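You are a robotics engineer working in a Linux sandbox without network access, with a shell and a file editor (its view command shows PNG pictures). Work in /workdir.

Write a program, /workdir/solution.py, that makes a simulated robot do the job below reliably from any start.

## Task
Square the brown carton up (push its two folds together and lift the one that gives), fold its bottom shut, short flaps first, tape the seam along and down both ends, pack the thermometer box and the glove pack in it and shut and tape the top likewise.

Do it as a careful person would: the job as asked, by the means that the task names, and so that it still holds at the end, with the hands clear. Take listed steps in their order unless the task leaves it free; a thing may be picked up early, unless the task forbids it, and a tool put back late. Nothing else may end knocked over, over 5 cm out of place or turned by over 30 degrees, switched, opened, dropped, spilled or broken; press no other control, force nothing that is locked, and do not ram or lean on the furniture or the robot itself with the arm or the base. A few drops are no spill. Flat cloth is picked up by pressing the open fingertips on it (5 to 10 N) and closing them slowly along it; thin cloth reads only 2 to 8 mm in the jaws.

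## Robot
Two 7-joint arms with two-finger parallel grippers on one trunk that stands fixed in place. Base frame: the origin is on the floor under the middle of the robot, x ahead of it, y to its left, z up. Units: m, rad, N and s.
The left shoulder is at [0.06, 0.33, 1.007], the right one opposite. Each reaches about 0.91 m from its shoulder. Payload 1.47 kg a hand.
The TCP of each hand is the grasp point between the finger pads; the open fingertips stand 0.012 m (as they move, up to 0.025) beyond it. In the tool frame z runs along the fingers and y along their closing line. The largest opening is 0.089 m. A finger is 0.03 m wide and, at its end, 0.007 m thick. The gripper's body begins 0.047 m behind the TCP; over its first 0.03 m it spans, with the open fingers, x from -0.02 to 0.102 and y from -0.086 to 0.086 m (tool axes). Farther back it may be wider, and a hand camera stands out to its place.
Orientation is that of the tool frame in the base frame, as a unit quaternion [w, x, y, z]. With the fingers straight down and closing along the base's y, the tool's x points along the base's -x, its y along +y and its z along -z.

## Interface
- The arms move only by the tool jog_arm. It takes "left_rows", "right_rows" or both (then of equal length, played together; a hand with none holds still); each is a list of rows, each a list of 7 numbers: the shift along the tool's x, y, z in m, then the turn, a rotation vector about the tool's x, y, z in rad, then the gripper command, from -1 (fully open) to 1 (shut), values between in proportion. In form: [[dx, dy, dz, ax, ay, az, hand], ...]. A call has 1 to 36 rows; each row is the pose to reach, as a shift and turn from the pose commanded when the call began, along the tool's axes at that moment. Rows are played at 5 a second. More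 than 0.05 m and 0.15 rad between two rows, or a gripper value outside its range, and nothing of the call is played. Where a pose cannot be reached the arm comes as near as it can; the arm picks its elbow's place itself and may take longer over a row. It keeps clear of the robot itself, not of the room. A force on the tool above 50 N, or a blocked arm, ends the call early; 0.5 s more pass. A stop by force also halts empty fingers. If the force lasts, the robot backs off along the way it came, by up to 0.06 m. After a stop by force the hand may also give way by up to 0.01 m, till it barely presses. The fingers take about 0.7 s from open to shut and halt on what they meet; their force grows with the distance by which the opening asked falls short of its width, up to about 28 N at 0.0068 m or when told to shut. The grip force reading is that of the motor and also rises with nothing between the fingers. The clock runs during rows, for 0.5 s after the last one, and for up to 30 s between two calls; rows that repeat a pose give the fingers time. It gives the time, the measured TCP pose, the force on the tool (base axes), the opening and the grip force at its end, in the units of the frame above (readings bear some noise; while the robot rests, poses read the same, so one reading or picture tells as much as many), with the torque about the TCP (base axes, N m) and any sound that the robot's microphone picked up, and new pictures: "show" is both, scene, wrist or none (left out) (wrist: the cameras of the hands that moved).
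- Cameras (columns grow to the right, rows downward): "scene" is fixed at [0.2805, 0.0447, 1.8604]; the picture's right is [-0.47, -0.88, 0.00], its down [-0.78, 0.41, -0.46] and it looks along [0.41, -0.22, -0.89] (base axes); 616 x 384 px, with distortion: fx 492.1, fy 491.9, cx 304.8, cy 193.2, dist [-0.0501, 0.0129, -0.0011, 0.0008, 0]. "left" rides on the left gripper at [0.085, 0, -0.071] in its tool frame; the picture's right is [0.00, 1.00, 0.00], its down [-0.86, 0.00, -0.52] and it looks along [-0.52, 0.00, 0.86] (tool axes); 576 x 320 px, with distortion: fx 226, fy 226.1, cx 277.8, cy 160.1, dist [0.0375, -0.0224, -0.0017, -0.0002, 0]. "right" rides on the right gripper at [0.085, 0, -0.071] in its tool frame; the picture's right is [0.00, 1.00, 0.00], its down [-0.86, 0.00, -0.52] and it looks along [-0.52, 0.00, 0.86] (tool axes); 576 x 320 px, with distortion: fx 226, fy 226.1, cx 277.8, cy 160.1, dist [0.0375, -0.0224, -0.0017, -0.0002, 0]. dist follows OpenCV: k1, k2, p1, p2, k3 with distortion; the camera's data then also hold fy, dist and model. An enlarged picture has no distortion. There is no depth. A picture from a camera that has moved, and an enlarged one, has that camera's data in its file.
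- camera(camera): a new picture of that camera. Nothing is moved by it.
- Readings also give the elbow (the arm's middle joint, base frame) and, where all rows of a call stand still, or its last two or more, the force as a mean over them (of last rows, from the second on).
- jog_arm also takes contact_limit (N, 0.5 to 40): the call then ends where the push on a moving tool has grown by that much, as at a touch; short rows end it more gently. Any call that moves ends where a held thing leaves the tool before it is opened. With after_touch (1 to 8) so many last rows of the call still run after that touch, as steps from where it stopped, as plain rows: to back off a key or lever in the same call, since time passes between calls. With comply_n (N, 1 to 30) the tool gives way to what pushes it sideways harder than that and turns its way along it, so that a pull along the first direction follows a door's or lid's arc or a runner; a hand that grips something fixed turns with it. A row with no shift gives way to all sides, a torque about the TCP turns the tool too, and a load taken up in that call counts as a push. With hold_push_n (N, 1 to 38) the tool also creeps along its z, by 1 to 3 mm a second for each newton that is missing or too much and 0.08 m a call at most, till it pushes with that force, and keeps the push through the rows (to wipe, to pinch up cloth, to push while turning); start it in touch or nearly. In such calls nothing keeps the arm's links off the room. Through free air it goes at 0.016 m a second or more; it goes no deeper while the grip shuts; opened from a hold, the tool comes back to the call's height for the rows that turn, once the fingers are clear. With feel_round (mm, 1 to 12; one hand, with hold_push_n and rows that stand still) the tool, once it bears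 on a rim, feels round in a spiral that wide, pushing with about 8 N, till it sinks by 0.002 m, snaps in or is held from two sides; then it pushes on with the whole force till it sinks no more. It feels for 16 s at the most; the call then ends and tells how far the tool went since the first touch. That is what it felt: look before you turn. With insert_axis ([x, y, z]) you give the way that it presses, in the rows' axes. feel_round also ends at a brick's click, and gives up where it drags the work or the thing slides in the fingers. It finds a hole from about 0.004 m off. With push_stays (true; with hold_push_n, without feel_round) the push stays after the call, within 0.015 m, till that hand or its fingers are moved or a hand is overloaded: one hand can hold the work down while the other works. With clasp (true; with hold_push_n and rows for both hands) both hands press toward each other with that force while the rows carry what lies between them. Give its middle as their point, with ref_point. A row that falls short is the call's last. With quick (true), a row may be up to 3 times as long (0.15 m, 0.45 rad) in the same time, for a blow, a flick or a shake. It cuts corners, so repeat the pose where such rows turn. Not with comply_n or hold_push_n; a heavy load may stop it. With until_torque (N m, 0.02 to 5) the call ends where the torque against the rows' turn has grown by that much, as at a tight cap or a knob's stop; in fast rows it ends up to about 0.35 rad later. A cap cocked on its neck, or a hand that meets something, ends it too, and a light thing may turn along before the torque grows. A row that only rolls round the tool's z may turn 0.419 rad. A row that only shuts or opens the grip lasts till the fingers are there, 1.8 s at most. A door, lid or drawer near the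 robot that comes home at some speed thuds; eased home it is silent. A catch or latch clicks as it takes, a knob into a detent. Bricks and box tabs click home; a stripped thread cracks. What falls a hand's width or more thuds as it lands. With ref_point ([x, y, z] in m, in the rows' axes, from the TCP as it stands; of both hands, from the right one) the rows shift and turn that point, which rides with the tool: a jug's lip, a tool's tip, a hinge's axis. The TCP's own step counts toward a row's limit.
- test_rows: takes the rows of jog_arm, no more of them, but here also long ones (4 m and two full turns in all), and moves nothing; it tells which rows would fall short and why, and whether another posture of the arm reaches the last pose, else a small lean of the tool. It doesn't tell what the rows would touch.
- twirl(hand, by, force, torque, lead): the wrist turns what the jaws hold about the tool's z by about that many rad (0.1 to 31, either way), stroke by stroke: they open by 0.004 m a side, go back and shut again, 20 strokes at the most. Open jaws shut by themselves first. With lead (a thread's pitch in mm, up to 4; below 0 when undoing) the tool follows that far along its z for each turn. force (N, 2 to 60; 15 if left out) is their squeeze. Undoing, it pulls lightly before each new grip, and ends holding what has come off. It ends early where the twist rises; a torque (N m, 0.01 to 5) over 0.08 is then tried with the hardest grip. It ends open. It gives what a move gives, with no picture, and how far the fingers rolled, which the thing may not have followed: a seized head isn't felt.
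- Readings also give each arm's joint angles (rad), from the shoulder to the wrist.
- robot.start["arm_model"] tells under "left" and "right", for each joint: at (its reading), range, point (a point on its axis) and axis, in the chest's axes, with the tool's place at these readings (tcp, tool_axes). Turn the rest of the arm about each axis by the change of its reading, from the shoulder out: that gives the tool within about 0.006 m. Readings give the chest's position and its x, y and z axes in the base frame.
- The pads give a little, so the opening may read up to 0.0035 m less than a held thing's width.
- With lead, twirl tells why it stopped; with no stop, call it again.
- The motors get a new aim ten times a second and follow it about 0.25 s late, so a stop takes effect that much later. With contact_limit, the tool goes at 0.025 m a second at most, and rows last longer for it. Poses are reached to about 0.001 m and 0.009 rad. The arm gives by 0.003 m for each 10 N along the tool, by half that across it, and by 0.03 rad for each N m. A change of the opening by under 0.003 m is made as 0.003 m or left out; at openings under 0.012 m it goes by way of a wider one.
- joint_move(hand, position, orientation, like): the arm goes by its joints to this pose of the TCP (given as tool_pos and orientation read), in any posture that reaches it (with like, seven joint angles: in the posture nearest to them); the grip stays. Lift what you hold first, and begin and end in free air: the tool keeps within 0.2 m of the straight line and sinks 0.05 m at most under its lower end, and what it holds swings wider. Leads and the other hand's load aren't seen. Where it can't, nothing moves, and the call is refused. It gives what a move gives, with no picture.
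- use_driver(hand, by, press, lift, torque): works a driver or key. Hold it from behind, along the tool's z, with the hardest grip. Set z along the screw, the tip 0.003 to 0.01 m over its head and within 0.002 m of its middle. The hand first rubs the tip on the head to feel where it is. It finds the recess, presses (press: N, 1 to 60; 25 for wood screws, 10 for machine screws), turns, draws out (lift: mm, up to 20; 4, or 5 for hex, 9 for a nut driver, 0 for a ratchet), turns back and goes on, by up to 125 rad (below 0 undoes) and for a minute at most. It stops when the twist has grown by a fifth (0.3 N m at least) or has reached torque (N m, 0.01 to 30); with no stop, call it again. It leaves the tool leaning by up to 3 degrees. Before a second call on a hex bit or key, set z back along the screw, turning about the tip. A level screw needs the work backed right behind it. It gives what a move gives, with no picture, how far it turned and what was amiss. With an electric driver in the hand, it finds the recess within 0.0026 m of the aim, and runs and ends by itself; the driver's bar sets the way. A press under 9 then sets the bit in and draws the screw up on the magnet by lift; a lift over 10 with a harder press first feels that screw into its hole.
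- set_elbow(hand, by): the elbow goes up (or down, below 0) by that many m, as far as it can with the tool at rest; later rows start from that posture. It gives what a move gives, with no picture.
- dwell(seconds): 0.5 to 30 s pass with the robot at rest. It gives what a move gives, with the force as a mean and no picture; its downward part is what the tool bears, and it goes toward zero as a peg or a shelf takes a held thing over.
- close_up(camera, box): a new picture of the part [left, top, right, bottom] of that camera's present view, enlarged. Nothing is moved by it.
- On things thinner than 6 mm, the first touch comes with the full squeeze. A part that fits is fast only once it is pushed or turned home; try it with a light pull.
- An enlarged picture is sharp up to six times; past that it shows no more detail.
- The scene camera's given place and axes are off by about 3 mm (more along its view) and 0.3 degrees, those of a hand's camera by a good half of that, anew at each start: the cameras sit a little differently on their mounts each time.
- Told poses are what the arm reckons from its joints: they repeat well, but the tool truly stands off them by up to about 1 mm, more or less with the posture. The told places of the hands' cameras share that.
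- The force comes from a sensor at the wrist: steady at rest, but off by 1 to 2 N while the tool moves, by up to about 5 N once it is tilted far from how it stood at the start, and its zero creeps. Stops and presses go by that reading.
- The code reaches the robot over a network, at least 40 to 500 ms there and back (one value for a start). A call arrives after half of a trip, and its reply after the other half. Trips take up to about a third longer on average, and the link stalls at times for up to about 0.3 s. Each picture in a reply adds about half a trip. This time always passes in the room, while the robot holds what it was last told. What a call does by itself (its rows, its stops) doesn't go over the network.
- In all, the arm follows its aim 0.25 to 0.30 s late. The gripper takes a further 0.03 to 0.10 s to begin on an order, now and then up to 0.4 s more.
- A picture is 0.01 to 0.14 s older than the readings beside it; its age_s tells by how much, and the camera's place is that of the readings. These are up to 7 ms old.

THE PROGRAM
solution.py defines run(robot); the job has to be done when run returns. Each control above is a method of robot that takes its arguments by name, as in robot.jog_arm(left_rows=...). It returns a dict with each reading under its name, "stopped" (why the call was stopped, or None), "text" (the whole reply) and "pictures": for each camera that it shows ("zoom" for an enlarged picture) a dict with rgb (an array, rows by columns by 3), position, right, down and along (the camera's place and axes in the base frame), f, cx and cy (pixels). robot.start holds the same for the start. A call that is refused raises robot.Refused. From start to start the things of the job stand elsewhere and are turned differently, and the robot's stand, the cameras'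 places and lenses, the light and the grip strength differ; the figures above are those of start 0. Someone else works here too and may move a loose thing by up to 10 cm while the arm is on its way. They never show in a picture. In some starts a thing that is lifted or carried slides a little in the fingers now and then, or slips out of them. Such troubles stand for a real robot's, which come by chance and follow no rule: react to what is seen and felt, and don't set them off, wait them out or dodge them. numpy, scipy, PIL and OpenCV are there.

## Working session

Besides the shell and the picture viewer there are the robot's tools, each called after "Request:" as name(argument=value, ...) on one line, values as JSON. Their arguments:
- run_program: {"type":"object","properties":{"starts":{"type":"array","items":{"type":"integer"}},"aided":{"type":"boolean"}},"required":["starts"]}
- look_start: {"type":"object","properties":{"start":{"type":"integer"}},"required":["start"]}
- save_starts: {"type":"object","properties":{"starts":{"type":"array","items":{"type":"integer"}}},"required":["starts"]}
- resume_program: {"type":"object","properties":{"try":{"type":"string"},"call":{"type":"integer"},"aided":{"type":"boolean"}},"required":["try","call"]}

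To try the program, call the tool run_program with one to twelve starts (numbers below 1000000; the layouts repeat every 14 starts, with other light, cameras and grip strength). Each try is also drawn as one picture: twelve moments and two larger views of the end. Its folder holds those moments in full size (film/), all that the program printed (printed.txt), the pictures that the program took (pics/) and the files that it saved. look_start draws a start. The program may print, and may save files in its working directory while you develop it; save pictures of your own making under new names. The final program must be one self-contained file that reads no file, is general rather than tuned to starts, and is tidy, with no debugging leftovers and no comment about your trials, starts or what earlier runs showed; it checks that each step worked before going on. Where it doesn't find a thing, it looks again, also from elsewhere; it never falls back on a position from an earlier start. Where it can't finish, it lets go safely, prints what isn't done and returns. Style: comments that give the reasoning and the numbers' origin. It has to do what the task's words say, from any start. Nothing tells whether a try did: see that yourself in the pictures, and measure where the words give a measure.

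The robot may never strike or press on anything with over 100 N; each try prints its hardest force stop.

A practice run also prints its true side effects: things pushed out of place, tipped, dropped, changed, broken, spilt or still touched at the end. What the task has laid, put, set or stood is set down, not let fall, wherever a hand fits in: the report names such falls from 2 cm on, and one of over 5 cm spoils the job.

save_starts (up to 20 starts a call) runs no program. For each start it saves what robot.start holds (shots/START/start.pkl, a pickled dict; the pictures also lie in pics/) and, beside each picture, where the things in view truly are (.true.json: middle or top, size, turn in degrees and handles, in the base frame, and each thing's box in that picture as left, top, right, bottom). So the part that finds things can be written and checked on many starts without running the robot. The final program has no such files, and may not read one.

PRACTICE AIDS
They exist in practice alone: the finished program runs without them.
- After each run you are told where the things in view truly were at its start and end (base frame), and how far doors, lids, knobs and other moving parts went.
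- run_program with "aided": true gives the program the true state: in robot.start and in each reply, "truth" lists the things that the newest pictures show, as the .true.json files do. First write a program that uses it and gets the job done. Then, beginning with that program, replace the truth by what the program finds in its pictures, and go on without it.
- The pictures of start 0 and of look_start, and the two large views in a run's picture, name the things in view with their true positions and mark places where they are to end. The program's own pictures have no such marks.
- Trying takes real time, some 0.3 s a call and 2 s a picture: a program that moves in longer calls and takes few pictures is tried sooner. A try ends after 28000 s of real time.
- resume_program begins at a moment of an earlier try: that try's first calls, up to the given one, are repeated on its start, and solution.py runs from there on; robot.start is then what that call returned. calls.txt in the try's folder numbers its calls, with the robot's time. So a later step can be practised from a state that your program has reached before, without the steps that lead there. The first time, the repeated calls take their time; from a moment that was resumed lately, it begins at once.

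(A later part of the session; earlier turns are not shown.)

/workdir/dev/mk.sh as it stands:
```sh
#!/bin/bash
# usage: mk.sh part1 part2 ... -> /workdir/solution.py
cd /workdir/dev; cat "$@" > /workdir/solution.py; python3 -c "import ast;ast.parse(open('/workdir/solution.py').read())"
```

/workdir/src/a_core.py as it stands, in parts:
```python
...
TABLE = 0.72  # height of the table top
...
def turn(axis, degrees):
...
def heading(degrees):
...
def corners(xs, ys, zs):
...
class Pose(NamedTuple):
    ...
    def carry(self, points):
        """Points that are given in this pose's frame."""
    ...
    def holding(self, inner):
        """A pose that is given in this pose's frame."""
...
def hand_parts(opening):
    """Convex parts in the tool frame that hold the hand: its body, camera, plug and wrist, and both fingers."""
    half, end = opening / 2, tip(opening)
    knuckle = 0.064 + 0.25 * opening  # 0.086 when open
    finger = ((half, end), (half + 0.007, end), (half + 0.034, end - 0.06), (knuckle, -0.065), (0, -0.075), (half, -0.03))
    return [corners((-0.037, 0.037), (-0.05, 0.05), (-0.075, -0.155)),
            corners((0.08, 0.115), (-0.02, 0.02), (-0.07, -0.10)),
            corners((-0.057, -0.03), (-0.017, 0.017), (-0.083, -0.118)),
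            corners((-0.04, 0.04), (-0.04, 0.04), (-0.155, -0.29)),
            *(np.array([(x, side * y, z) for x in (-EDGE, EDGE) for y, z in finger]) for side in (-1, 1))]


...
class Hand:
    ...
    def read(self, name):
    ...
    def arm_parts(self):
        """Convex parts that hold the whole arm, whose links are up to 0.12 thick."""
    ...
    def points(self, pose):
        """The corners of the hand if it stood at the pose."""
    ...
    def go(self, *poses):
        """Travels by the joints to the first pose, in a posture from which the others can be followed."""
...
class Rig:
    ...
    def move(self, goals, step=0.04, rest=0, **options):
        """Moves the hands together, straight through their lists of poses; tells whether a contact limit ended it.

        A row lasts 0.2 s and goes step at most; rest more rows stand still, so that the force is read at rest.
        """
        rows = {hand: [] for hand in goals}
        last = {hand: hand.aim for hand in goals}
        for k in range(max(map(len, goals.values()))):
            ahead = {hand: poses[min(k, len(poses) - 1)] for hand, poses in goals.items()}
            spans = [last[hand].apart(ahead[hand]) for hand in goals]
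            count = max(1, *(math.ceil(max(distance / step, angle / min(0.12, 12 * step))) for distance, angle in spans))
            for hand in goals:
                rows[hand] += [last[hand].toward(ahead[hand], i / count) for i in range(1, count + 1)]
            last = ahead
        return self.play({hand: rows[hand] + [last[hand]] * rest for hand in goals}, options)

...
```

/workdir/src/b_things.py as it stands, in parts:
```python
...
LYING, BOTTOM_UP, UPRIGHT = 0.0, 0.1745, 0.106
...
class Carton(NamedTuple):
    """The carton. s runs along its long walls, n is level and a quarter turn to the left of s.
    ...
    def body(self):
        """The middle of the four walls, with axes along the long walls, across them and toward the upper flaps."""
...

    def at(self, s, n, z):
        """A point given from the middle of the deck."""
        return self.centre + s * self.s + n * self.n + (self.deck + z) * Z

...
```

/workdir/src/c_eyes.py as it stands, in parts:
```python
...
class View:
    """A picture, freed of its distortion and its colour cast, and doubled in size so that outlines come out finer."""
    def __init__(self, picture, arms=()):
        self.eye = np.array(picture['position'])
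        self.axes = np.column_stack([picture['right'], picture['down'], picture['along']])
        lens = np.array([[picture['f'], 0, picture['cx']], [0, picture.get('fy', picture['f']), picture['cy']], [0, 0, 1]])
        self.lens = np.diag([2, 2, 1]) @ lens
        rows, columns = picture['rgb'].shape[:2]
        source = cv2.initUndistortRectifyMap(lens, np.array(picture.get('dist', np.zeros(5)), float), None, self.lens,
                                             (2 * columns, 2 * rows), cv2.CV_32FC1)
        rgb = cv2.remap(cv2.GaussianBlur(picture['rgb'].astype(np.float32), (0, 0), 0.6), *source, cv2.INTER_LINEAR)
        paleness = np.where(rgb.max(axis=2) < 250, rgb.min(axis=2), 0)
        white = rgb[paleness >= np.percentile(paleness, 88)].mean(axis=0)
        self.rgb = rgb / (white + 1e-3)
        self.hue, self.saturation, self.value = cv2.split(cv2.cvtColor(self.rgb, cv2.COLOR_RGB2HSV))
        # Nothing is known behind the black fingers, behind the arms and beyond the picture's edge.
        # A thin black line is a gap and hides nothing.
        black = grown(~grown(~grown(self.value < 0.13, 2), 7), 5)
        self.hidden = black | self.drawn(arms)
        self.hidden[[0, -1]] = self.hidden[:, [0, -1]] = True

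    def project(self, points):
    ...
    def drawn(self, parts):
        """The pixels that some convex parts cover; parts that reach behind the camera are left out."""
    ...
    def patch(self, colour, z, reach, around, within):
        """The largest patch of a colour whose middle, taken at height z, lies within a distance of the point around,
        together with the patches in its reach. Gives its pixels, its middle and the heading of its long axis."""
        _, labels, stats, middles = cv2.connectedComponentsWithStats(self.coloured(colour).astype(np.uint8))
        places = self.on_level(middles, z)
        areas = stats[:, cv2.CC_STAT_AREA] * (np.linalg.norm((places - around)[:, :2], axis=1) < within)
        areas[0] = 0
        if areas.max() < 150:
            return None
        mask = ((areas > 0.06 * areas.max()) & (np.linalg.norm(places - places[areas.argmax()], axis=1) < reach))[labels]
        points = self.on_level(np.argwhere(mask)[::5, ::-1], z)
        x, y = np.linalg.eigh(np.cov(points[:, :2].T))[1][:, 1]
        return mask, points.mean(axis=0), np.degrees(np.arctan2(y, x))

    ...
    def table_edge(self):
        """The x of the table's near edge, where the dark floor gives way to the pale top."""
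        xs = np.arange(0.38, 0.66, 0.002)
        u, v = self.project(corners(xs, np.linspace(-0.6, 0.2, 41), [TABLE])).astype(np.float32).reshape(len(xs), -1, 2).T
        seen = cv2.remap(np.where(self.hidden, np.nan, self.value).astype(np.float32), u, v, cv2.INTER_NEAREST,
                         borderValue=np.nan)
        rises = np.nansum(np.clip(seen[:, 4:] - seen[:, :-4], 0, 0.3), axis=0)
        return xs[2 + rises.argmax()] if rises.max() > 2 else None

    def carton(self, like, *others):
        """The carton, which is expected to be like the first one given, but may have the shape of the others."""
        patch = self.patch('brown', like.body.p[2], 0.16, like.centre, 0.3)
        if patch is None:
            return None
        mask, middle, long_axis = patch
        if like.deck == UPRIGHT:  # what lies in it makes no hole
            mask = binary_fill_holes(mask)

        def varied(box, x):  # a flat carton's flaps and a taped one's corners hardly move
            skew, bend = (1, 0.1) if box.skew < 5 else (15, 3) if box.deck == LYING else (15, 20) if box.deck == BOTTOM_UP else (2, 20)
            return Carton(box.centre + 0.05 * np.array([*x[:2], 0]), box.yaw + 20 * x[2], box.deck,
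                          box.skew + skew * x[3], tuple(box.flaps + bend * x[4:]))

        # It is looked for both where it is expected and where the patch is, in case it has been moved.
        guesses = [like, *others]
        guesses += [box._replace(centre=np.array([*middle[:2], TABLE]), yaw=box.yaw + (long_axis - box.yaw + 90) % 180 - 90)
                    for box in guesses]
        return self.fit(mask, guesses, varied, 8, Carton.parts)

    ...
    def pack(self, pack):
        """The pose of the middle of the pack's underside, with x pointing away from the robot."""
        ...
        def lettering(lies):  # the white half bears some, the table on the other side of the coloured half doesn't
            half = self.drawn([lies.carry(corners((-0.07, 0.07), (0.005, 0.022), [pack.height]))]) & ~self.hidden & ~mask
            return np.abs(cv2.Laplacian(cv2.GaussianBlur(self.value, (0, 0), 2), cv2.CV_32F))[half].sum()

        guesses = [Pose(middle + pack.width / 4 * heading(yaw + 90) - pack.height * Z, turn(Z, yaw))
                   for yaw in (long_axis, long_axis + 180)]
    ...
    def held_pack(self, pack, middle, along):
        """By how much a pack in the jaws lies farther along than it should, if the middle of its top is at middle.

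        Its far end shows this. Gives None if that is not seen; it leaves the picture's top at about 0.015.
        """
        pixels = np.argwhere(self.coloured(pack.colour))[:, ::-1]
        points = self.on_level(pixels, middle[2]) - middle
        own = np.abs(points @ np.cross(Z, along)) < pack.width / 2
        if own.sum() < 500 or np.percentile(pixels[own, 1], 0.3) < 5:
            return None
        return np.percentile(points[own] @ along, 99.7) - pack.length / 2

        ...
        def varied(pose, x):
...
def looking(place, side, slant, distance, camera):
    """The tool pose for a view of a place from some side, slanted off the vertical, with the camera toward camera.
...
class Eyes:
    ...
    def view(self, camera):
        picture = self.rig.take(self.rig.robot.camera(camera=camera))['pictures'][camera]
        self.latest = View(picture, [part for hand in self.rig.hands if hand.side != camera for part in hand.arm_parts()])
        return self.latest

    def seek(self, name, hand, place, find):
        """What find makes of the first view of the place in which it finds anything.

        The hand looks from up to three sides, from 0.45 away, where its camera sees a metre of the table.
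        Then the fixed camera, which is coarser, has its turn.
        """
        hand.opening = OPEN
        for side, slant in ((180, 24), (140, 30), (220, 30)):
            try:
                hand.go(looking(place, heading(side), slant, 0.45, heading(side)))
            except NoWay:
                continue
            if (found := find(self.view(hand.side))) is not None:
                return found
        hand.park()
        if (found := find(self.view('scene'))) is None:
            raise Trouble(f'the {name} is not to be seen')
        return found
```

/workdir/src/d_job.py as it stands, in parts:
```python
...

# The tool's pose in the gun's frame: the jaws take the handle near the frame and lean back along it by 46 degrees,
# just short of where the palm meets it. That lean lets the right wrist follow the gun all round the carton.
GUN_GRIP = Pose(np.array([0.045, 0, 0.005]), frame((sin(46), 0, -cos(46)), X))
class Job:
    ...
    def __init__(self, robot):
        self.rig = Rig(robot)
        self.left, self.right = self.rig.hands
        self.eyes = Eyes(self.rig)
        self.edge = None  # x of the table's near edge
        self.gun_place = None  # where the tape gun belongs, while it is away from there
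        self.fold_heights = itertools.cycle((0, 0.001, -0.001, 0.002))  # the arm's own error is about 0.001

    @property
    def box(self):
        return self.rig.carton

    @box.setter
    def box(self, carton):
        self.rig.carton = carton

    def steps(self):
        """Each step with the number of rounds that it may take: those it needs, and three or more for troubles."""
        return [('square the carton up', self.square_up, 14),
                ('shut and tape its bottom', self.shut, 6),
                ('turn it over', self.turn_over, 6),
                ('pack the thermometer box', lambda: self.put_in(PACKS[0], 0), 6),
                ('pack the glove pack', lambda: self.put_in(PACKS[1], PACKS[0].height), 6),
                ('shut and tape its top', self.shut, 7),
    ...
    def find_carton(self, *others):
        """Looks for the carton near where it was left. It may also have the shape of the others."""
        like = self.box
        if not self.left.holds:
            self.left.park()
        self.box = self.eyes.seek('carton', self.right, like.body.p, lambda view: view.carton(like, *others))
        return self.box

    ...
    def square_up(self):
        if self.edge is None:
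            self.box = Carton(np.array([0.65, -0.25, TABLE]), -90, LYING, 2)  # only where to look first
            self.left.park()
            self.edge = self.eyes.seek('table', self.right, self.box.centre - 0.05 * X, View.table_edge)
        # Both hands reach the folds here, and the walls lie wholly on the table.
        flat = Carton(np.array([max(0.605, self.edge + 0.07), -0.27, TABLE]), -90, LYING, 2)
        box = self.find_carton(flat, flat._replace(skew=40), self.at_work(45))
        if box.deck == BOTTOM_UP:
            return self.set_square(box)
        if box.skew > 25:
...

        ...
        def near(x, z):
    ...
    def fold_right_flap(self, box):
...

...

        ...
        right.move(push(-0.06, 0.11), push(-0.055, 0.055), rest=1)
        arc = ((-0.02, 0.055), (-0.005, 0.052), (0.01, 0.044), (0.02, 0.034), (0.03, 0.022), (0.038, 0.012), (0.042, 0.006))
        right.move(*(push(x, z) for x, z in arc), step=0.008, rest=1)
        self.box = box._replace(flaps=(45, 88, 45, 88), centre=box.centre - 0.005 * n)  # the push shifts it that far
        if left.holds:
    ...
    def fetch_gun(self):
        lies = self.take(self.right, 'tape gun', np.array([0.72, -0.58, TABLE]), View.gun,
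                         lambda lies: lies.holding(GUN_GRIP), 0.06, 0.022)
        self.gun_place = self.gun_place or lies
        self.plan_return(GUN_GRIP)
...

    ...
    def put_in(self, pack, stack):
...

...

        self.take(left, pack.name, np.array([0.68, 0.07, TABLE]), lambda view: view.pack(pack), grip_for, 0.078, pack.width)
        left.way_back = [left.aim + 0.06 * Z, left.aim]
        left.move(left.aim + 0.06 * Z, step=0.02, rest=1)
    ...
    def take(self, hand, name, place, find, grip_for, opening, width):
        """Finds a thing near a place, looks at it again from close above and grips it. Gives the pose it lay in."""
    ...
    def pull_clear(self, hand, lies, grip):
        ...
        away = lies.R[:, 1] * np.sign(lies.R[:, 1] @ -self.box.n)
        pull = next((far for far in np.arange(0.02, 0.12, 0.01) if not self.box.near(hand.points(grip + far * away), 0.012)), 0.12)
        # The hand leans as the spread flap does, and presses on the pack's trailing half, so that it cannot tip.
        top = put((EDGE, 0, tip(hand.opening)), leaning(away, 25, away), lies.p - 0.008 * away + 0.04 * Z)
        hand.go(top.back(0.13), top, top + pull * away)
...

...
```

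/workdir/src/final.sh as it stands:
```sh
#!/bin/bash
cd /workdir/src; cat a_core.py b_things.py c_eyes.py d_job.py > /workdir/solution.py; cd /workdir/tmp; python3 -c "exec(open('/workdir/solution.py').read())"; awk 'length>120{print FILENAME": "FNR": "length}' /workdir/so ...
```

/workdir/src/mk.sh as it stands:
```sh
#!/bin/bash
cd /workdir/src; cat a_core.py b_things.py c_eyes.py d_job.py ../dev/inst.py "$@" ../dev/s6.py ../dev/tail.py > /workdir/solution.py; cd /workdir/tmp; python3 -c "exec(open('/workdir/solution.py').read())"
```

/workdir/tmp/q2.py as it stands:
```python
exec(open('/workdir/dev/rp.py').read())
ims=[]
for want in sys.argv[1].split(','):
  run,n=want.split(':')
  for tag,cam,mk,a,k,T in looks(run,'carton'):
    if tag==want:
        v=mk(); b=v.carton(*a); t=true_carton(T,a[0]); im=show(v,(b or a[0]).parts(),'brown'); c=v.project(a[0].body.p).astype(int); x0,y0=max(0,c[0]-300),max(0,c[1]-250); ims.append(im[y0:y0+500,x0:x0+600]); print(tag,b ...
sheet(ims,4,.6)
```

```bash
cd /workdir/src; cat > ../dev/ed.py <<'E'
def edit(p,pairs):
    p='/workdir/src/'+p; s=open(p).read()
    for a,b in pairs:
        assert s.count(a)==1,(s.count(a),a)
        s=s.replace(a,b)
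    open(p,'w').write(s)
E
python3 - <<'E'
exec(open('/workdir/dev/ed.py').read())
edit('c_eyes.py',[("0.3) < 5:","0.3) < 15:"),("it leaves the picture's top at about 0.015.","it nears the picture's top at about 0.012."),
("def seek(self, name, hand, place, find):","def seek(self, name, hand, place, find, side=180):"),
("""The hand looks from up to three sides, from 0.45 away, where its camera sees a metre of the table.
        Then the fixed camera, which is coarser, has its turn.""","""The hand looks from that side and from either side of it, from 0.45 away, where its camera sees a metre of
        the table. Then the fixed camera, which is coarser, has its turn."""),
("""        for side, slant in ((180, 24), (140, 30), (220, 30)):
            try:
                hand.go(looking(place, heading(side), slant, 0.45, heading(side)))""","""        for aside, slant in ((0, 24), (-40, 30), (40, 30)):
            try:
                hand.go(looking(place, heading(side + aside), slant, 0.45, heading(side + aside)))""")])
edit('d_job.py',[("""        self.box = self.eyes.seek('carton', self.right, like.body.p, lambda view: view.carton(like, *others))
""","""        side = 180 if like.deck == LYING else like.yaw  # along the seam, no wall is seen edge-on
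        self.box = self.eyes.seek('carton', self.right, like.body.p, lambda view: view.carton(like, *others), side)
""")])
E
./mk.sh; cd ..; python3 tmp/q2.py 058_start117:6,058_start128:15,058_start122:8,057_start122:8,058_start131:24 | cut -c1-200
```

```text
058_start117:6 (array([-0.009,  0.007,  0.   ]), array([ 3., 17., -1., -3.])) [ 0.  0.  0. -0.] (0.1, -0.0, 1.1, 0.0)
058_start128:15 None [83. 90. 88. 90.] (90.2, nan, 90.1, 89.9)
057_start122:8 (array([ 0.007, -0.004,  0.   ]), array([ 6., -3.,  2., -2.])) [ 5. -4.  2.  6.] (1.2, -0.9, 1.5, -0.1)
058_start131:24 (array([0.007, 0.004, 0.   ]), array([ 8.,  0., -3.,  6.])) [0 0 0 0] (0.7, 0.0, 0.1, -0.0)
```

View /workdir/tmp/a.png

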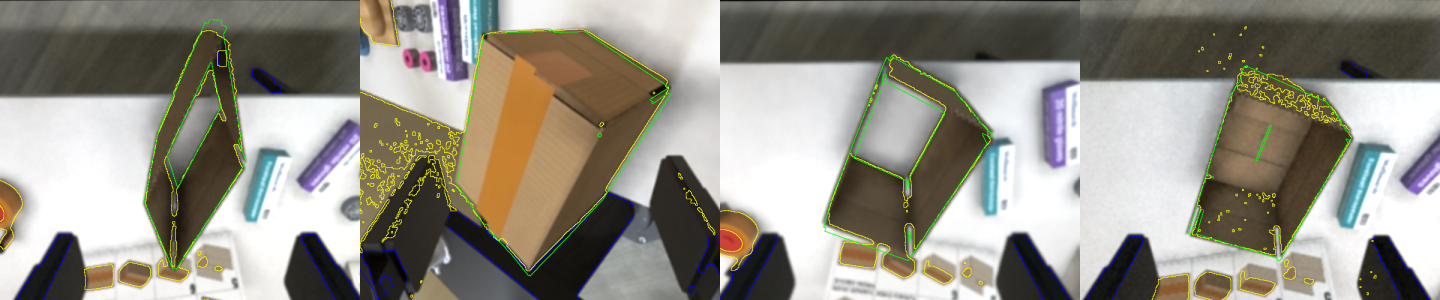

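```bash
cd /workdir; grep -n "skew, bend = " src/c_eyes.py; cp src/c_eyes.py tmp/c_eyes.bak; sed -i 's/(15, 20) if box.deck == BOTTOM_UP else (2, 20)/(15, 10) if box.deck == BOTTOM_UP else (2, 10)/' src/c_eyes.py; python3 dev/v7.py 057,058 x; cp tmp/c_eyes.bak src/c_eyes.py;  python3 dev/v7.py 057,058 x | grep -E "^up"
```

```text
144:            skew, bend = (1, 0.1) if box.skew < 5 else (15, 3) if box.deck == LYING else (15, 20) if box.deck == BOTTOM_UP else (2, 20)
bottom open 116 med [2.8 0.4 1.2 2.1] p90 [5.3 0.9 2.1 7.9] max [ 7.5  1.4  3.  21.8]
bottom shut 50 med [2.7 0.3 2.  6.1] p90 [4.1 0.6 3.5 7.6] max [5.2 0.7 4.5 9.4]
near 91 med [2.9 0.4 1.  5.5] p90 [ 5.1  1.3  2.2 12.7] max [99. 99. 99. 99.]
up straight 53 med [2.7 0.3 3.7 2.7] p90 [6.  0.5 6.5 5.3] max [7.5 0.8 7.5 7.9]
up spread 99 med [2.1 0.2 0.8 1.5] p90 [3.7 0.5 1.7 2.9] max [7.6 0.6 2.1 5.2]
up shut 24 med [2.8 0.2 0.8 0.3] p90 [4.9 0.6 2.  1.5] max [6.1 0.8 2.8 2.3]
[('128:15', 99, 99), ('122:23', 8, 5), ('121:17', 8, 4), ('122:9', 7, 5), ('122:8', 7, 6), ('117:18', 7, 5), ('131:24', 7, 7), ('125:19', 7, 7), ('119:8', 7, 4), ('115:39', 7, 2), ('122:7', 7, 5), ('114:8', 6, 6), ('114:39', 6, 5), ('114:18', 6, 10)]
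up straight 53 med [2.9 0.3 3.8 3.4] p90 [ 6.   0.5  6.6 10.2] max [ 7.9  0.8  7.5 16.5]
up spread 99 med [2.1 0.2 0.8 1.5] p90 [3.8 0.5 1.7 3.4] max [6.5 0.6 2.  7. ]
up shut 24 med [2.8 0.2 0.7 0.8] p90 [4.8 0.6 2.  6.8] max [5.9 0.8 2.7 9.7]
```

```bash
cd /workdir/src; python3 - <<'E'
exec(open('/workdir/dev/ed.py').read())
edit('c_eyes.py',[("""        def varied(box, x):  # a flat carton's flaps and a taped one's corners hardly move
            skew, bend = (1, 0.1) if box.skew < 5 else (15, 3) if box.deck == LYING else (15, 20) if box.deck == BOTTOM_UP else (2, 20)
""","""        def varied(box, x):
            skew, bend = box.play
"""),
("""        lens = np.array([[picture['f'], 0, picture['cx']], [0, picture.get('fy', picture['f']), picture['cy']], [0, 0, 1]])
""","""        fx, fy = picture['f'], picture.get('fy', picture['f'])
        lens = np.array([[fx, 0, picture['cx']], [0, fy, picture['cy']], [0, 0, 1]])
"""),
("""        mask = ((areas > 0.06 * areas.max()) & (np.linalg.norm(places - places[areas.argmax()], axis=1) < reach))[labels]
""","""        in_reach = np.linalg.norm(places - places[areas.argmax()], axis=1) < reach
        mask = (in_reach & (areas > 0.06 * areas.max()))[labels]
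"""),
("""        u, v = self.project(corners(xs, np.linspace(-0.6, 0.2, 41), [TABLE])).astype(np.float32).reshape(len(xs), -1, 2).T
""","""        grid = corners(xs, np.linspace(-0.6, 0.2, 41), [TABLE]).reshape(len(xs), -1, 3)
        u, v = self.project(grid).astype(np.float32).T
"""),
("""        guesses += [box._replace(centre=np.array([*middle[:2], TABLE]), yaw=box.yaw + (long_axis - box.yaw + 90) % 180 - 90)
                    for box in guesses]
""","""        guesses += [box._replace(centre=np.array([*middle[:2], TABLE]),
                                 yaw=box.yaw + (long_axis - box.yaw + 90) % 180 - 90) for box in guesses]
"""),
("""            half = self.drawn([lies.carry(corners((-0.07, 0.07), (0.005, 0.022), [pack.height]))]) & ~self.hidden & ~mask
            return np.abs(cv2.Laplacian(cv2.GaussianBlur(self.value, (0, 0), 2), cv2.CV_32F))[half].sum()
""","""            half = self.drawn([lies.carry(corners((-0.07, 0.07), (0.005, 0.022), [pack.height]))])
            detail = np.abs(cv2.Laplacian(cv2.GaussianBlur(self.value, (0, 0), 2), cv2.CV_32F))
            return detail[half & ~self.hidden & ~mask].sum()
"""),
("""        self.latest = View(picture, [part for hand in self.rig.hands if hand.side != camera for part in hand.arm_parts()])
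""","""        arms = [part for hand in self.rig.hands if hand.side != camera for part in hand.arm_parts()]
        self.latest = View(picture, arms)
""")])
edit('b_things.py',[("""    def at(self, s, n, z):""","""    @property
    def play(self):
        \"\"\"By how much its skew and its flaps may well be off. Flat, they cannot move; taped, it keeps its skew.\"\"\"
        if self.deck == LYING:
            return (1, 0.1) if self.skew < 5 else (15, 3)
        return (15, 14) if self.deck == BOTTOM_UP else (2, 14)

    def at(self, s, n, z):""")])
edit('a_core.py',[("""    finger = ((half, end), (half + 0.007, end), (half + 0.034, end - 0.06), (knuckle, -0.065), (0, -0.075), (half, -0.03))
""","""    finger = ((half, -0.03), (half, end), (half + 0.007, end), (half + 0.034, end - 0.06),
              (knuckle, -0.065), (0, -0.075))
"""),
("""            count = max(1, *(math.ceil(max(distance / step, angle / min(0.12, 12 * step))) for distance, angle in spans))
""","""            count = max(1, *(math.ceil(max(way / step, angle / min(0.12, 12 * step))) for way, angle in spans))
""")])
edit('d_job.py',[("""        arc = ((-0.02, 0.055), (-0.005, 0.052), (0.01, 0.044), (0.02, 0.034), (0.03, 0.022), (0.038, 0.012), (0.042, 0.006))
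""","""        arc = ((-0.02, 0.055), (-0.005, 0.052), (0.01, 0.044), (0.02, 0.034), (0.03, 0.022), (0.038, 0.012),
               (0.042, 0.006))
"""),
("""        self.take(left, pack.name, np.array([0.68, 0.07, TABLE]), lambda view: view.pack(pack), grip_for, 0.078, pack.width)
""","""        self.take(left, pack.name, PACK_AREA, lambda view: view.pack(pack), grip_for, 0.078, pack.width)
"""),
("""        lies = self.take(self.right, 'tape gun', np.array([0.72, -0.58, TABLE]), View.gun,
                         lambda lies: lies.holding(GUN_GRIP), 0.06, 0.022)
""","""        lies = self.take(self.right, 'tape gun', GUN_AREA, View.gun, lambda lies: lies.holding(GUN_GRIP), 0.06, 0.022)
"""),
("""self.box = Carton(np.array([0.65, -0.25, TABLE]), -90, LYING, 2)  # only where to look first""","""self.box = Carton(CARTON_AREA, -90, LYING, 2)"""),
("""# The tool's pose in the gun's frame: the jaws""","""# The parts of the table at which a camera is pointed first; each view covers 0.3 and more around them.
PACK_AREA, CARTON_AREA, GUN_AREA = np.array([(0.68, 0.07, TABLE), (0.65, -0.25, TABLE), (0.72, -0.58, TABLE)])

# The tool's pose in the gun's frame: the jaws"""),
("""        pull = next((far for far in np.arange(0.02, 0.12, 0.01) if not self.box.near(hand.points(grip + far * away), 0.012)), 0.12)
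""","""        pull = next((far for far in np.arange(0.02, 0.12, 0.01)
                     if not self.box.near(hand.points(grip + far * away), 0.012)), 0.12)
""")])
E
./final.sh; ./mk.sh
```

```text
(no output)
```

Request:
run_program(starts=[125,130,131,134,135,136,137,138], aided=true)

```text
start 125: the program ran to its end; ended at 1128 s after 443 calls; force stops 0; side effects: none; picture: runs/059_start125/film.png
truly, at the start (base frame, m): brown carton middle [0.661, -0.192, 0.722], turned -71.0 degrees; thermometer box middle [0.783, -0.018, 0.74], turned -6.0 degrees; brown carton inside top [0.619, -0.207, 0.793], turned -71.0 degrees; glove pack middle [0.729, 0.118, 0.739], turned -26.0 degrees; pleated filter middle [0.7, 0.25, 0.731], turned 180.0 degrees; filter cover middle [0.795, 0.243, 0.732], turned 180.0 degrees; pleated filter middle [0.7, 0.335, 0.731], turned 180.0 degrees; filter cover middle [0.795, 0.335, 0.732], turned 180.0 degrees; brown carton left bottom flap middle [0.572, -0.186, 0.728], turned to 0.0 degrees (shut 90.0, open 0.0); brown carton left top flap middle [0.727, -0.132, 0.728], turned to 0.0 degrees (shut 90.0, open 0.0); brown carton front bottom flap middle [0.579, -0.22, 0.722], turned to 0.0 degrees (shut 90.0, open 0.0); outlet cover middle [0.885, 0.33, 0.731], turned 180.0 degrees; brown carton left wall middle [0.649, -0.159, 0.728], turned to 2.0 degrees (shut 90.0, open 0.0); brown carton front top flap middle [0.743, -0.164, 0.722], turned to 0.0 degrees (shut 90.0, open 0.0); brown carton back bottom flap middle [0.625, -0.352, 0.731], turned to 0.0 degrees (shut 90.0, open 0.0); brown carton right bottom flap middle [0.64, -0.384, 0.724], turned to -0.0 degrees (shut 90.0, open 0.0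)
truly, at the end (base frame, m): brown carton middle [0.669, -0.115, 0.772], turned -25.0 degrees; brown carton back top flap middle [0.629, -0.215, 0.823], turned to 90.1 degrees (shut 90.0, open 0.0); brown carton left top flap middle [0.577, -0.151, 0.819], turned to 89.9 degrees (shut 90.0, open 0.0); brown carton back wall middle [0.614, -0.248, 0.772], turned to 92.2 degrees (shut 90.0, open 0.0)
truly, parts that move: brown carton left bottom flap turns from 90 (shut) to 0 (open) degrees: 0 at the start, 0 to 94.3 on the way, 89.7 at the end; brown carton left top flap turns from 90 (shut) to 0 (open) degrees: 0 at the start, -1.1 to 93.1 on the way, 89.9 at the end; brown carton front bottom flap turns from 90 (shut) to 0 (open) degrees: 0 at the start, -3.6 to 90.3 on the way, 90 at the end; brown carton left wall turns from 90 (shut) to 0 (open) degrees: 2 at the start, 2 to 104.7 on the way, 87.8 at the end; brown carton front top flap turns from 90 (shut) to 0 (open) degrees: 0 at the start, -49.2 to 90.3 on the way, 90.2 at the end; brown carton back bottom flap turns from 90 (shut) to 0 (open) degrees: 0 at the start, -5.3 to 90.3 on the way, 90 at the end; brown carton right bottom flap turns from 90 (shut) to 0 (open) degrees: -0 at the start, -0 to 93.6 on the way, 89.7 at the end; brown carton back wall turns from 90 (shut) to 0 (open) degrees: 178 at the start, 75.3 to 178 on the way, 92.2 at the end
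STEPS 110 212s 255 293 321 441s 441

start 130: the program ran to its end; ended at 1082 s after 438 calls; force stops 0; side effects: none; picture: runs/059_start130/film.png
truly, at the start (base frame, m): thermometer box middle [0.649, 0.009, 0.74], turned 4.0 degrees; brown carton inside top [0.642, -0.149, 0.793], turned -87.0 degrees; glove pack middle [0.721, 0.098, 0.739], turned 6.0 degrees; pleated filter middle [0.65, 0.25, 0.731], turned 180.0 degrees; brown carton back bottom flap middle [0.607, -0.291, 0.731], turned to 0.0 degrees (shut 90.0, open 0.0); pleated filter middle [0.65, 0.335, 0.731], turned 180.0 degrees; brown carton front bottom flap middle [0.601, -0.151, 0.722], turned to 0.0 degrees (shut 90.0, open 0.0); brown carton left bottom flap middle [0.603, -0.116, 0.728], turned to 0.0 degrees (shut 90.0, open 0.0); filter cover middle [0.745, 0.243, 0.732], turned 180.0 degrees; brown carton back wall middle [0.694, -0.286, 0.731], turned to 178.0 degrees (shut 90.0, open 0.0); filter cover middle [0.745, 0.335, 0.732], turned 180.0 degrees; brown carton left wall middle [0.685, -0.112, 0.728], turned to 2.0 degrees (shut 90.0, open 0.0); brown carton back top flap middle [0.78, -0.282, 0.731], turned to 0.0 degrees (shut 90.0, open 0.0); outlet cover middle [0.835, 0.33, 0.731], turned 180.0 degrees; brown carton front top flap middle [0.773, -0.143, 0.722], turned to 0.0 degrees (shut 90.0, open 0.0); brown carton left top flap middle [0.768, -0.108, 0.728], turned to 0.0 degrees (shut 90.0, open 0.0)
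truly, at the end (base frame, m): brown carton middle [0.635, -0.109, 0.772], turned -25.0 degrees; brown carton back top flap middle [0.593, -0.209, 0.823], turned to 90.1 degrees (shut 90.0, open 0.0); brown carton back wall middle [0.578, -0.241, 0.772], turned to 92.2 degrees (shut 90.0, open 0.0); brown carton left top flap middle [0.543, -0.144, 0.819], turned to 89.9 degrees (shut 90.0, open 0.0); brown carton left wall middle [0.51, -0.13, 0.772], turned to 87.8 degrees (shut 90.0, open 0.0)
truly, parts that move: brown carton back bottom flap turns from 90 (shut) to 0 (open) degrees: 0 at the start, -5.1 to 90.3 on the way, 90 at the end; brown carton front bottom flap turns from 90 (shut) to 0 (open) degrees: 0 at the start, -3.7 to 90.3 on the way, 90 at the end; brown carton left bottom flap turns from 90 (shut) to 0 (open) degrees: 0 at the start, 0 to 95.4 on the way, 89.7 at the end; brown carton back wall turns from 90 (shut) to 0 (open) degrees: 178 at the start, 75.5 to 178 on the way, 92.2 at the end; brown carton left wall turns from 90 (shut) to 0 (open) degrees: 2 at the start, 2 to 104.5 on the way, 87.8 at the end; brown carton back top flap turns from 90 (shut) to 0 (open) degrees: 0 at the start, -51.8 to 90.3 on the way, 90.1 at the end; brown carton front top flap turns from 90 (shut) to 0 (open) degrees: 0 at the start, -50.4 to 90.3 on the way, 90.2 at the end; brown carton left top flap turns from 90 (shut) to 0 (open) degrees: 0 at the start, 0 to 93.9 on the way, 89.9 at the end
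While trying to shut and tape its bottom: the tape gun has slipped out of the right hand 155 f:1487 shut:1035 tape:1161
STEPS 109 237s 262 313 341 436ss 436

start 131: the program ran to its end; ended at 946 s after 399 calls; force stops 0; side effects: none; picture: runs/059_start131/film.png
truly, at the start (base frame, m): brown carton middle [0.641, -0.154, 0.722], turned -77.0 degrees; thermometer box middle [0.73, 0.013, 0.74], turned -6.0 degrees; brown carton inside top [0.598, -0.164, 0.793], turned -77.0 degrees; glove pack middle [0.664, 0.148, 0.739], turned -27.0 degrees; brown carton left bottom flap middle [0.553, -0.138, 0.728], turned to 0.0 degrees (shut 90.0, open 0.0); brown carton front bottom flap middle [0.557, -0.173, 0.722], turned to 0.0 degrees (shut 90.0, open 0.0); brown carton back bottom flap middle [0.589, -0.309, 0.731], turned to 0.0 degrees (shut 90.0, open 0.0); brown carton left wall middle [0.633, -0.119, 0.728], turned to 2.0 degrees (shut 90.0, open 0.0); brown carton back wall middle [0.673, -0.29, 0.731], turned to 178.0 degrees (shut 90.0, open 0.0); pleated filter middle [0.7, 0.25, 0.731], turned 180.0 degrees
truly, at the end (base frame, m): brown carton middle [0.656, -0.114, 0.772], turned -24.0 degrees; brown carton back top flap middle [0.615, -0.214, 0.823], turned to 90.2 degrees (shut 90.0, open 0.0); brown carton left top flap middle [0.563, -0.151, 0.819], turned to 89.9 degrees (shut 90.0, open 0.0); brown carton back wall middle [0.601, -0.247, 0.772], turned to 91.2 degrees (shut 90.0, open 0.0)
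truly, parts that move: brown carton left bottom flap turns from 90 (shut) to 0 (open) degrees: 0 at the start, 0 to 94.5 on the way, 89.7 at the end; brown carton front bottom flap turns from 90 (shut) to 0 (open) degrees: 0 at the start, -3.6 to 90.3 on the way, 90 at the end; brown carton back bottom flap turns from 90 (shut) to 0 (open) degrees: 0 at the start, -5.1 to 90.3 on the way, 90 at the end; brown carton left wall turns from 90 (shut) to 0 (open) degrees: 2 at the start, 2 to 104.5 on the way, 88.8 at the end; brown carton back wall turns from 90 (shut) to 0 (open) degrees: 178 at the start, 75.5 to 178 on the way, 91.2 at the end; brown carton back top flap turns from 90 (shut) to 0 (open) degrees: 0 at the start, -51.4 to 90.3 on the way, 90.2 at the end; brown carton left top flap turns from 90 (shut) to 0 (open) degrees: 0 at the start, -0.5 to 92.6 on the way, 89.9 at the end; brown carton front top flap turns from 90 (shut) to 0 (open) degrees: 0 at the start, -49 to 90.3 on the way, 90.3 at the end
STEPS 108 209s 234 271 299 399ss 399

start 134: the program ran to its end; ended at 965 s after 396 calls; force stops 0; side effects: none; picture: runs/059_start134/film.png
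truly, at the start (base frame, m): thermometer box middle [0.79, 0.02, 0.74], turned 9.0 degrees; brown carton inside top [0.642, -0.146, 0.793], turned -102.0 degrees; glove pack middle [0.709, 0.128, 0.739], turned -3.0 degrees; brown carton back bottom flap middle [0.572, -0.274, 0.731], turned to 0.0 degrees (shut 90.0, open 0.0); brown carton back wall middle [0.657, -0.292, 0.731], turned to 178.0 degrees (shut 90.0, open 0.0); brown carton front bottom flap middle [0.601, -0.137, 0.722], turned to 0.0 degrees (shut 90.0, open 0.0); brown carton back top flap middle [0.741, -0.31, 0.731], turned to 0.0 degrees (shut 90.0, open 0.0); brown carton left bottom flap middle [0.612, -0.104, 0.728], turned to 0.0 degrees (shut 90.0, open 0.0); brown carton left wall middle [0.693, -0.121, 0.728], turned to 2.0 degrees (shut 90.0, open 0.0); brown carton front top flap middle [0.77, -0.173, 0.722], turned to 0.0 degrees (shut 90.0, open 0.0); red tape gun middle [0.736, -0.562, 0.749], turned -5.0 degrees; brown carton left top flap middle [0.774, -0.138, 0.728], turned to 0.0 degrees (shut 90.0, open 0.0); pleated filter middle [0.65, 0.335, 0.731], turned 180.0 degrees
truly, at the end (base frame, m): brown carton middle [0.627, -0.108, 0.772], turned -22.0 degrees; brown carton back top flap middle [0.592, -0.211, 0.823], turned to 90.2 degrees (shut 90.0, open 0.0); brown carton back wall middle [0.579, -0.244, 0.772], turned to 92.6 degrees (shut 90.0, open 0.0); brown carton left top flap middle [0.538, -0.148, 0.819], turned to 89.9 degrees (shut 90.0, open 0.0); brown carton left wall middle [0.504, -0.136, 0.772], turned to 87.4 degrees (shut 90.0, open 0.0)
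truly, parts that move: brown carton back bottom flap turns from 90 (shut) to 0 (open) degrees: 0 at the start, -5.2 to 90.3 on the way, 90 at the end; brown carton back wall turns from 90 (shut) to 0 (open) degrees: 178 at the start, 76.3 to 178 on the way, 92.6 at the end; brown carton front bottom flap turns from 90 (shut) to 0 (open) degrees: 0 at the start, -3.7 to 90.3 on the way, 90 at the end; brown carton back top flap turns from 90 (shut) to 0 (open) degrees: 0 at the start, -50.7 to 90.3 on the way, 90.2 at the end; brown carton left bottom flap turns from 90 (shut) to 0 (open) degrees: 0 at the start, 0 to 93.6 on the way, 89.7 at the end; brown carton left wall turns from 90 (shut) to 0 (open) degrees: 2 at the start, 2 to 103.7 on the way, 87.4 at the end; brown carton front top flap turns from 90 (shut) to 0 (open) degrees: 0 at the start, -50.4 to 90.3 on the way, 90.2 at the end; brown carton left top flap turns from 90 (shut) to 0 (open) degrees: 0 at the start, 0 to 92.7 on the way, 89.9 at the end
STEPS 110 209s 234 271 299 396ss 396

start 135: the program ran to its end; ended at 1148 s after 418 calls; force stops 0; side effects: none; picture: runs/059_start135/film.png
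truly, at the start (base frame, m): brown carton middle [0.66, -0.184, 0.722], turned -70.0 degrees; thermometer box middle [0.758, 0.02, 0.74], turned -20.0 degrees; brown carton inside top [0.618, -0.199, 0.793], turned -70.0 degrees; glove pack middle [0.666, 0.139, 0.739], turned -11.0 degrees; brown carton front bottom flap middle [0.579, -0.213, 0.722], turned to 0.0 degrees (shut 90.0, open 0.0); brown carton left bottom flap middle [0.571, -0.178, 0.728], turned to 0.0 degrees (shut 90.0, open 0.0); brown carton back bottom flap middle [0.626, -0.344, 0.731], turned to 0.0 degrees (shut 90.0, open 0.0); brown carton left wall middle [0.648, -0.15, 0.728], turned to 2.0 degrees (shut 90.0, open 0.0); brown carton back wall middle [0.707, -0.315, 0.731], turned to 178.0 degrees (shut 90.0, open 0.0); brown carton left top flap middle [0.726, -0.123, 0.728], turned to 0.0 degrees (shut 90.0, open 0.0); brown carton front top flap middle [0.742, -0.154, 0.722], turned to 0.0 degrees (shut 90.0, open 0.0); brown carton back top flap middle [0.789, -0.286, 0.731], turned to 0.0 degrees (shut 90.0, open 0.0); pleated filter middle [0.7, 0.335, 0.731], turned 180.0 degrees
truly, at the end (base frame, m): brown carton middle [0.66, -0.109, 0.772], turned -25.0 degrees; brown carton back top flap middle [0.62, -0.209, 0.823], turned to 90.1 degrees (shut 90.0, open 0.0); brown carton back wall middle [0.605, -0.242, 0.772], turned to 92.7 degrees (shut 90.0, open 0.0); brown carton left top flap middle [0.568, -0.144, 0.819], turned to 89.9 degrees (shut 90.0, open 0.0)
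truly, parts that move: brown carton front bottom flap turns from 90 (shut) to 0 (open) degrees: 0 at the start, -3.4 to 90.3 on the way, 90 at the end; brown carton left bottom flap turns from 90 (shut) to 0 (open) degrees: 0 at the start, 0 to 95.3 on the way, 89.7 at the end; brown carton back bottom flap turns from 90 (shut) to 0 (open) degrees: 0 at the start, -5.2 to 90.3 on the way, 90 at the end; brown carton left wall turns from 90 (shut) to 0 (open) degrees: 2 at the start, 2 to 104.8 on the way, 87.3 at the end; brown carton back wall turns from 90 (shut) to 0 (open) degrees: 178 at the start, 75.2 to 178 on the way, 92.7 at the end; brown carton left top flap turns from 90 (shut) to 0 (open) degrees: 0 at the start, -0.5 to 93 on the way, 89.9 at the end; brown carton front top flap turns from 90 (shut) to 0 (open) degrees: 0 at the start, -52.7 to 90.3 on the way, 90.2 at the end; brown carton back top flap turns from 90 (shut) to 0 (open) degrees: 0 at the start, -48.5 to 90.3 on the way, 90.1 at the end
STEPS 109 210s 253 291 319 418ss 418

start 136: the program ran to its end; ended at 1078 s after 431 calls; force stops 0; side effects: none; picture: runs/059_start136/film.png
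truly, at the start (base frame, m): brown carton middle [0.604, -0.16, 0.722], turned -90.0 degrees; thermometer box middle [0.718, 0.023, 0.74], turned 9.0 degrees; brown carton inside top [0.56, -0.16, 0.793], turned -90.0 degrees; glove pack middle [0.602, 0.13, 0.739], turned 18.0 degrees; brown carton back wall middle [0.604, -0.3, 0.731], turned to 178.0 degrees (shut 90.0, open 0.0); brown carton back bottom flap middle [0.517, -0.3, 0.731], turned to 0.0 degrees (shut 90.0, open 0.0); brown carton back top flap middle [0.69, -0.3, 0.731], turned to 0.0 degrees (shut 90.0, open 0.0); brown carton front bottom flap middle [0.518, -0.16, 0.722], turned to 0.0 degrees (shut 90.0, open 0.0); brown carton left bottom flap middle [0.522, -0.125, 0.728], turned to 0.0 degrees (shut 90.0, open 0.0); brown carton left wall middle [0.604, -0.125, 0.728], turned to 2.0 degrees (shut 90.0, open 0.0); brown carton front top flap middle [0.69, -0.16, 0.722], turned to 0.0 degrees (shut 90.0, open 0.0); brown carton left top flap middle [0.687, -0.125, 0.728], turned to 0.0 degrees (shut 90.0, open 0.0); pleated filter middle [0.65, 0.25, 0.731], turned 180.0 degrees; filter cover middle [0.745, 0.243, 0.732], turned 180.0 degrees; pleated filter middle [0.65, 0.335, 0.731], turned 180.0 degrees
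truly, at the end (base frame, m): brown carton middle [0.639, -0.122, 0.772], turned -25.0 degrees; brown carton back top flap middle [0.599, -0.223, 0.823], turned to 90.1 degrees (shut 90.0, open 0.0); brown carton back wall middle [0.584, -0.255, 0.772], turned to 92.7 degrees (shut 90.0, open 0.0); brown carton left top flap middle [0.548, -0.157, 0.819], turned to 89.9 degrees (shut 90.0, open 0.0); brown carton left wall middle [0.515, -0.143, 0.772], turned to 87.3 degrees (shut 90.0, open 0.0)
truly, parts that move: brown carton back wall turns from 90 (shut) to 0 (open) degrees: 178 at the start, 75.9 to 178 on the way, 92.7 at the end; brown carton back bottom flap turns from 90 (shut) to 0 (open) degrees: 0 at the start, -5.1 to 90.3 on the way, 90 at the end; brown carton back top flap turns from 90 (shut) to 0 (open) degrees: 0 at the start, -53 to 90.3 on the way, 90.1 at the end; brown carton front bottom flap turns from 90 (shut) to 0 (open) degrees: 0 at the start, -3.5 to 90.3 on the way, 90 at the end; brown carton left bottom flap turns from 90 (shut) to 0 (open) degrees: 0 at the start, 0 to 93.5 on the way, 89.7 at the end; brown carton left wall turns from 90 (shut) to 0 (open) degrees: 2 at the start, 2 to 104.1 on the way, 87.3 at the end; brown carton front top flap turns from 90 (shut) to 0 (open) degrees: 0 at the start, -49.3 to 90.3 on the way, 90.2 at the end; brown carton left top flap turns from 90 (shut) to 0 (open) degrees: 0 at the start, -0.3 to 93.1 on the way, 89.9 at the end
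While trying to shut and tape its top: the tape gun has slipped out of the right hand 404 f:1487 shut:1038 set_down:1379
STEPS 109 209s 234 271 299 416ss 430

start 137: the program ran to its end; ended at 805 s after 287 calls; force stops 0; side effects: none; picture: runs/059_start137/film.png
truly, at the start (base frame, m): thermometer box middle [0.63, 0.018, 0.74], turned -16.0 degrees; brown carton inside top [0.644, -0.174, 0.793], turned -86.0 degrees; glove pack middle [0.759, 0.149, 0.739], turned -15.0 degrees; brown carton back bottom flap middle [0.612, -0.316, 0.731], turned to 0.0 degrees (shut 90.0, open 0.0); brown carton front bottom flap middle [0.602, -0.177, 0.722], turned to 0.0 degrees (shut 90.0, open 0.0); brown carton left bottom flap middle [0.603, -0.142, 0.728], turned to 0.0 degrees (shut 90.0, open 0.0); brown carton right bottom flap middle [0.619, -0.351, 0.724], turned to -0.0 degrees (shut 90.0, open 0.0)
truly, at the end (base frame, m): brown carton middle [0.615, -0.104, 0.841], turned 155.0 degrees; thermometer box middle [0.63, 0.018, 0.74], turned -16.0 degrees; brown carton inside top [0.585, -0.169, 0.886], turned 155.0 degrees; glove pack middle [0.759, 0.149, 0.739], turned -15.0 degrees; brown carton back bottom flap middle [0.565, -0.208, 0.914], turned to 51.8 degrees (shut 90.0, open 0.0); brown carton back wall middle [0.553, -0.234, 0.841], turned to 90.8 degrees (shut 90.0, open 0.0); brown carton right bottom flap middle [0.519, -0.14, 0.89], turned to 87.4 degrees (shut 90.0, open 0.0); brown carton right wall middle [0.487, -0.125, 0.841], turned to 89.2 degrees (shut 90.0, open 0.0); brown carton left bottom flap middle [0.649, -0.198, 0.89], turned to 87.4 degrees (shut 90.0, open 0.0); brown carton front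 bottom flap middle [0.603, -0.13, 0.914], turned to 51.9 degrees (shut 90.0, open 0.0); brown carton back top flap middle [0.554, -0.233, 0.755], turned to 1.2 degrees (shut 90.0, open 0.0); brown carton left wall middle [0.681, -0.214, 0.841], turned to 89.2 degrees (shut 90.0, open 0.0)
truly, parts that move: brown carton back bottom flap turns from 90 (shut) to 0 (open) degrees: 0 at the start, -5 to 90.3 on the way, 51.8 at the end; brown carton front bottom flap turns from 90 (shut) to 0 (open) degrees: 0 at the start, -4.3 to 90.3 on the way, 51.9 at the end; brown carton left bottom flap turns from 90 (shut) to 0 (open) degrees: 0 at the start, 0 to 94.1 on the way, 87.4 at the end; brown carton right bottom flap turns from 90 (shut) to 0 (open) degrees: -0 at the start, -0 to 93.6 on the way, 87.4 at the end; brown carton back wall turns from 90 (shut) to 0 (open) degrees: 178 at the start, 75.5 to 178 on the way, 90.8 at the end; brown carton left wall turns from 90 (shut) to 0 (open) degrees: 2 at the start, 2 to 104.5 on the way, 89.2 at the end; brown carton right wall turns from 90 (shut) to 0 (open) degrees: 2 at the start, 2 to 104.5 on the way, 89.2 at the end; brown carton back top flap turns from 90 (shut) to 0 (open) degrees: 0 at the start, -2 to 2.3 on the way, 1.2 at the end
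While trying to shut and tape its bottom: the tape gun has slipped out of the right hand 154 f:1487 shut:1034 fetch_gun:1138
While trying to shut and tape its bottom: the tape gun is not to be seen 182 f:1487 shut:1034 fetch_gun:1135
While trying to shut and tape its bottom: the tape gun is not to be seen 208 f:1487 shut:1034 fetch_gun:1135
While trying to shut and tape its bottom: the tape gun is not to be seen 234 f:1487 shut:1034 fetch_gun:1135
While trying to shut and tape its bottom: the tape gun is not to be seen 259 f:1487 shut:1034 fetch_gun:1135
While trying to shut and tape its bottom: the tape gun is not to be seen 284 f:1487 shut:1034 fetch_gun:1135
Not done: shut and tape its bottom; turn it over; pack the thermometer box; pack the glove pack; shut and tape its top; put the tape gun back 287 
STEPS 109

start 138: the program ran to its end; ended at 1007 s after 410 calls; force stops 0; side effects: none; picture: runs/059_start138/film.png
truly, at the start (base frame, m): brown carton middle [0.673, -0.177, 0.722], turned -89.0 degrees; thermometer box middle [0.717, -0.015, 0.74], turned -2.0 degrees; brown carton inside top [0.628, -0.178, 0.793], turned -89.0 degrees; glove pack middle [0.607, 0.127, 0.739], turned 5.0 degrees; brown carton back bottom flap middle [0.589, -0.318, 0.731], turned to 0.0 degrees (shut 90.0, open 0.0); brown carton front bottom flap middle [0.586, -0.178, 0.722], turned to 0.0 degrees (shut 90.0, open 0.0); brown carton back wall middle [0.675, -0.317, 0.731], turned to 178.0 degrees (shut 90.0, open 0.0); brown carton left bottom flap middle [0.589, -0.143, 0.728], turned to 0.0 degrees (shut 90.0, open 0.0); brown carton left wall middle [0.672, -0.142, 0.728], turned to 2.0 degrees (shut 90.0, open 0.0); brown carton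 back top flap middle [0.762, -0.315, 0.731], turned to 0.0 degrees (shut 90.0, open 0.0); pleated filter middle [0.65, 0.25, 0.731], turned 180.0 degrees; brown carton front top flap middle [0.759, -0.175, 0.722], turned to 0.0 degrees (shut 90.0, open 0.0); brown carton left top flap middle [0.754, -0.14, 0.728], turned to 0.0 degrees (shut 90.0, open 0.0); pleated filter middle [0.65, 0.335, 0.731], turned 180.0 degrees; filter cover middle [0.745, 0.243, 0.732], turned 180.0 degrees
truly, at the end (base frame, m): brown carton middle [0.629, -0.109, 0.772], turned -22.0 degrees; brown carton back top flap middle [0.595, -0.211, 0.823], turned to 90.1 degrees (shut 90.0, open 0.0); brown carton left top flap middle [0.54, -0.149, 0.819], turned to 89.9 degrees (shut 90.0, open 0.0); brown carton back wall middle [0.582, -0.244, 0.772], turned to 92.3 degrees (shut 90.0, open 0.0); brown carton left wall middle [0.506, -0.137, 0.772], turned to 87.7 degrees (shut 90.0, open 0.0)
truly, parts that move: brown carton back bottom flap turns from 90 (shut) to 0 (open) degrees: 0 at the start, -5.5 to 90.3 on the way, 90 at the end; brown carton front bottom flap turns from 90 (shut) to 0 (open) degrees: 0 at the start, -3.7 to 90.3 on the way, 90 at the end; brown carton back wall turns from 90 (shut) to 0 (open) degrees: 178 at the start, 75.9 to 178 on the way, 92.3 at the end; brown carton left bottom flap turns from 90 (shut) to 0 (open) degrees: 0 at the start, 0 to 94.1 on the way, 89.7 at the end; brown carton left wall turns from 90 (shut) to 0 (open) degrees: 2 at the start, 2 to 104.1 on the way, 87.7 at the end; brown carton back top flap turns from 90 (shut) to 0 (open) degrees: 0 at the start, -52.3 to 90.3 on the way, 90.1 at the end; brown carton front top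 flap turns from 90 (shut) to 0 (open) degrees: 0 at the start, -49.2 to 90.3 on the way, 90.2 at the end; brown carton left top flap turns from 90 (shut) to 0 (open) degrees: 0 at the start, 0 to 93.4 on the way, 89.9 at the end
STEPS 108 207s 232 282 310 410ss 410
```

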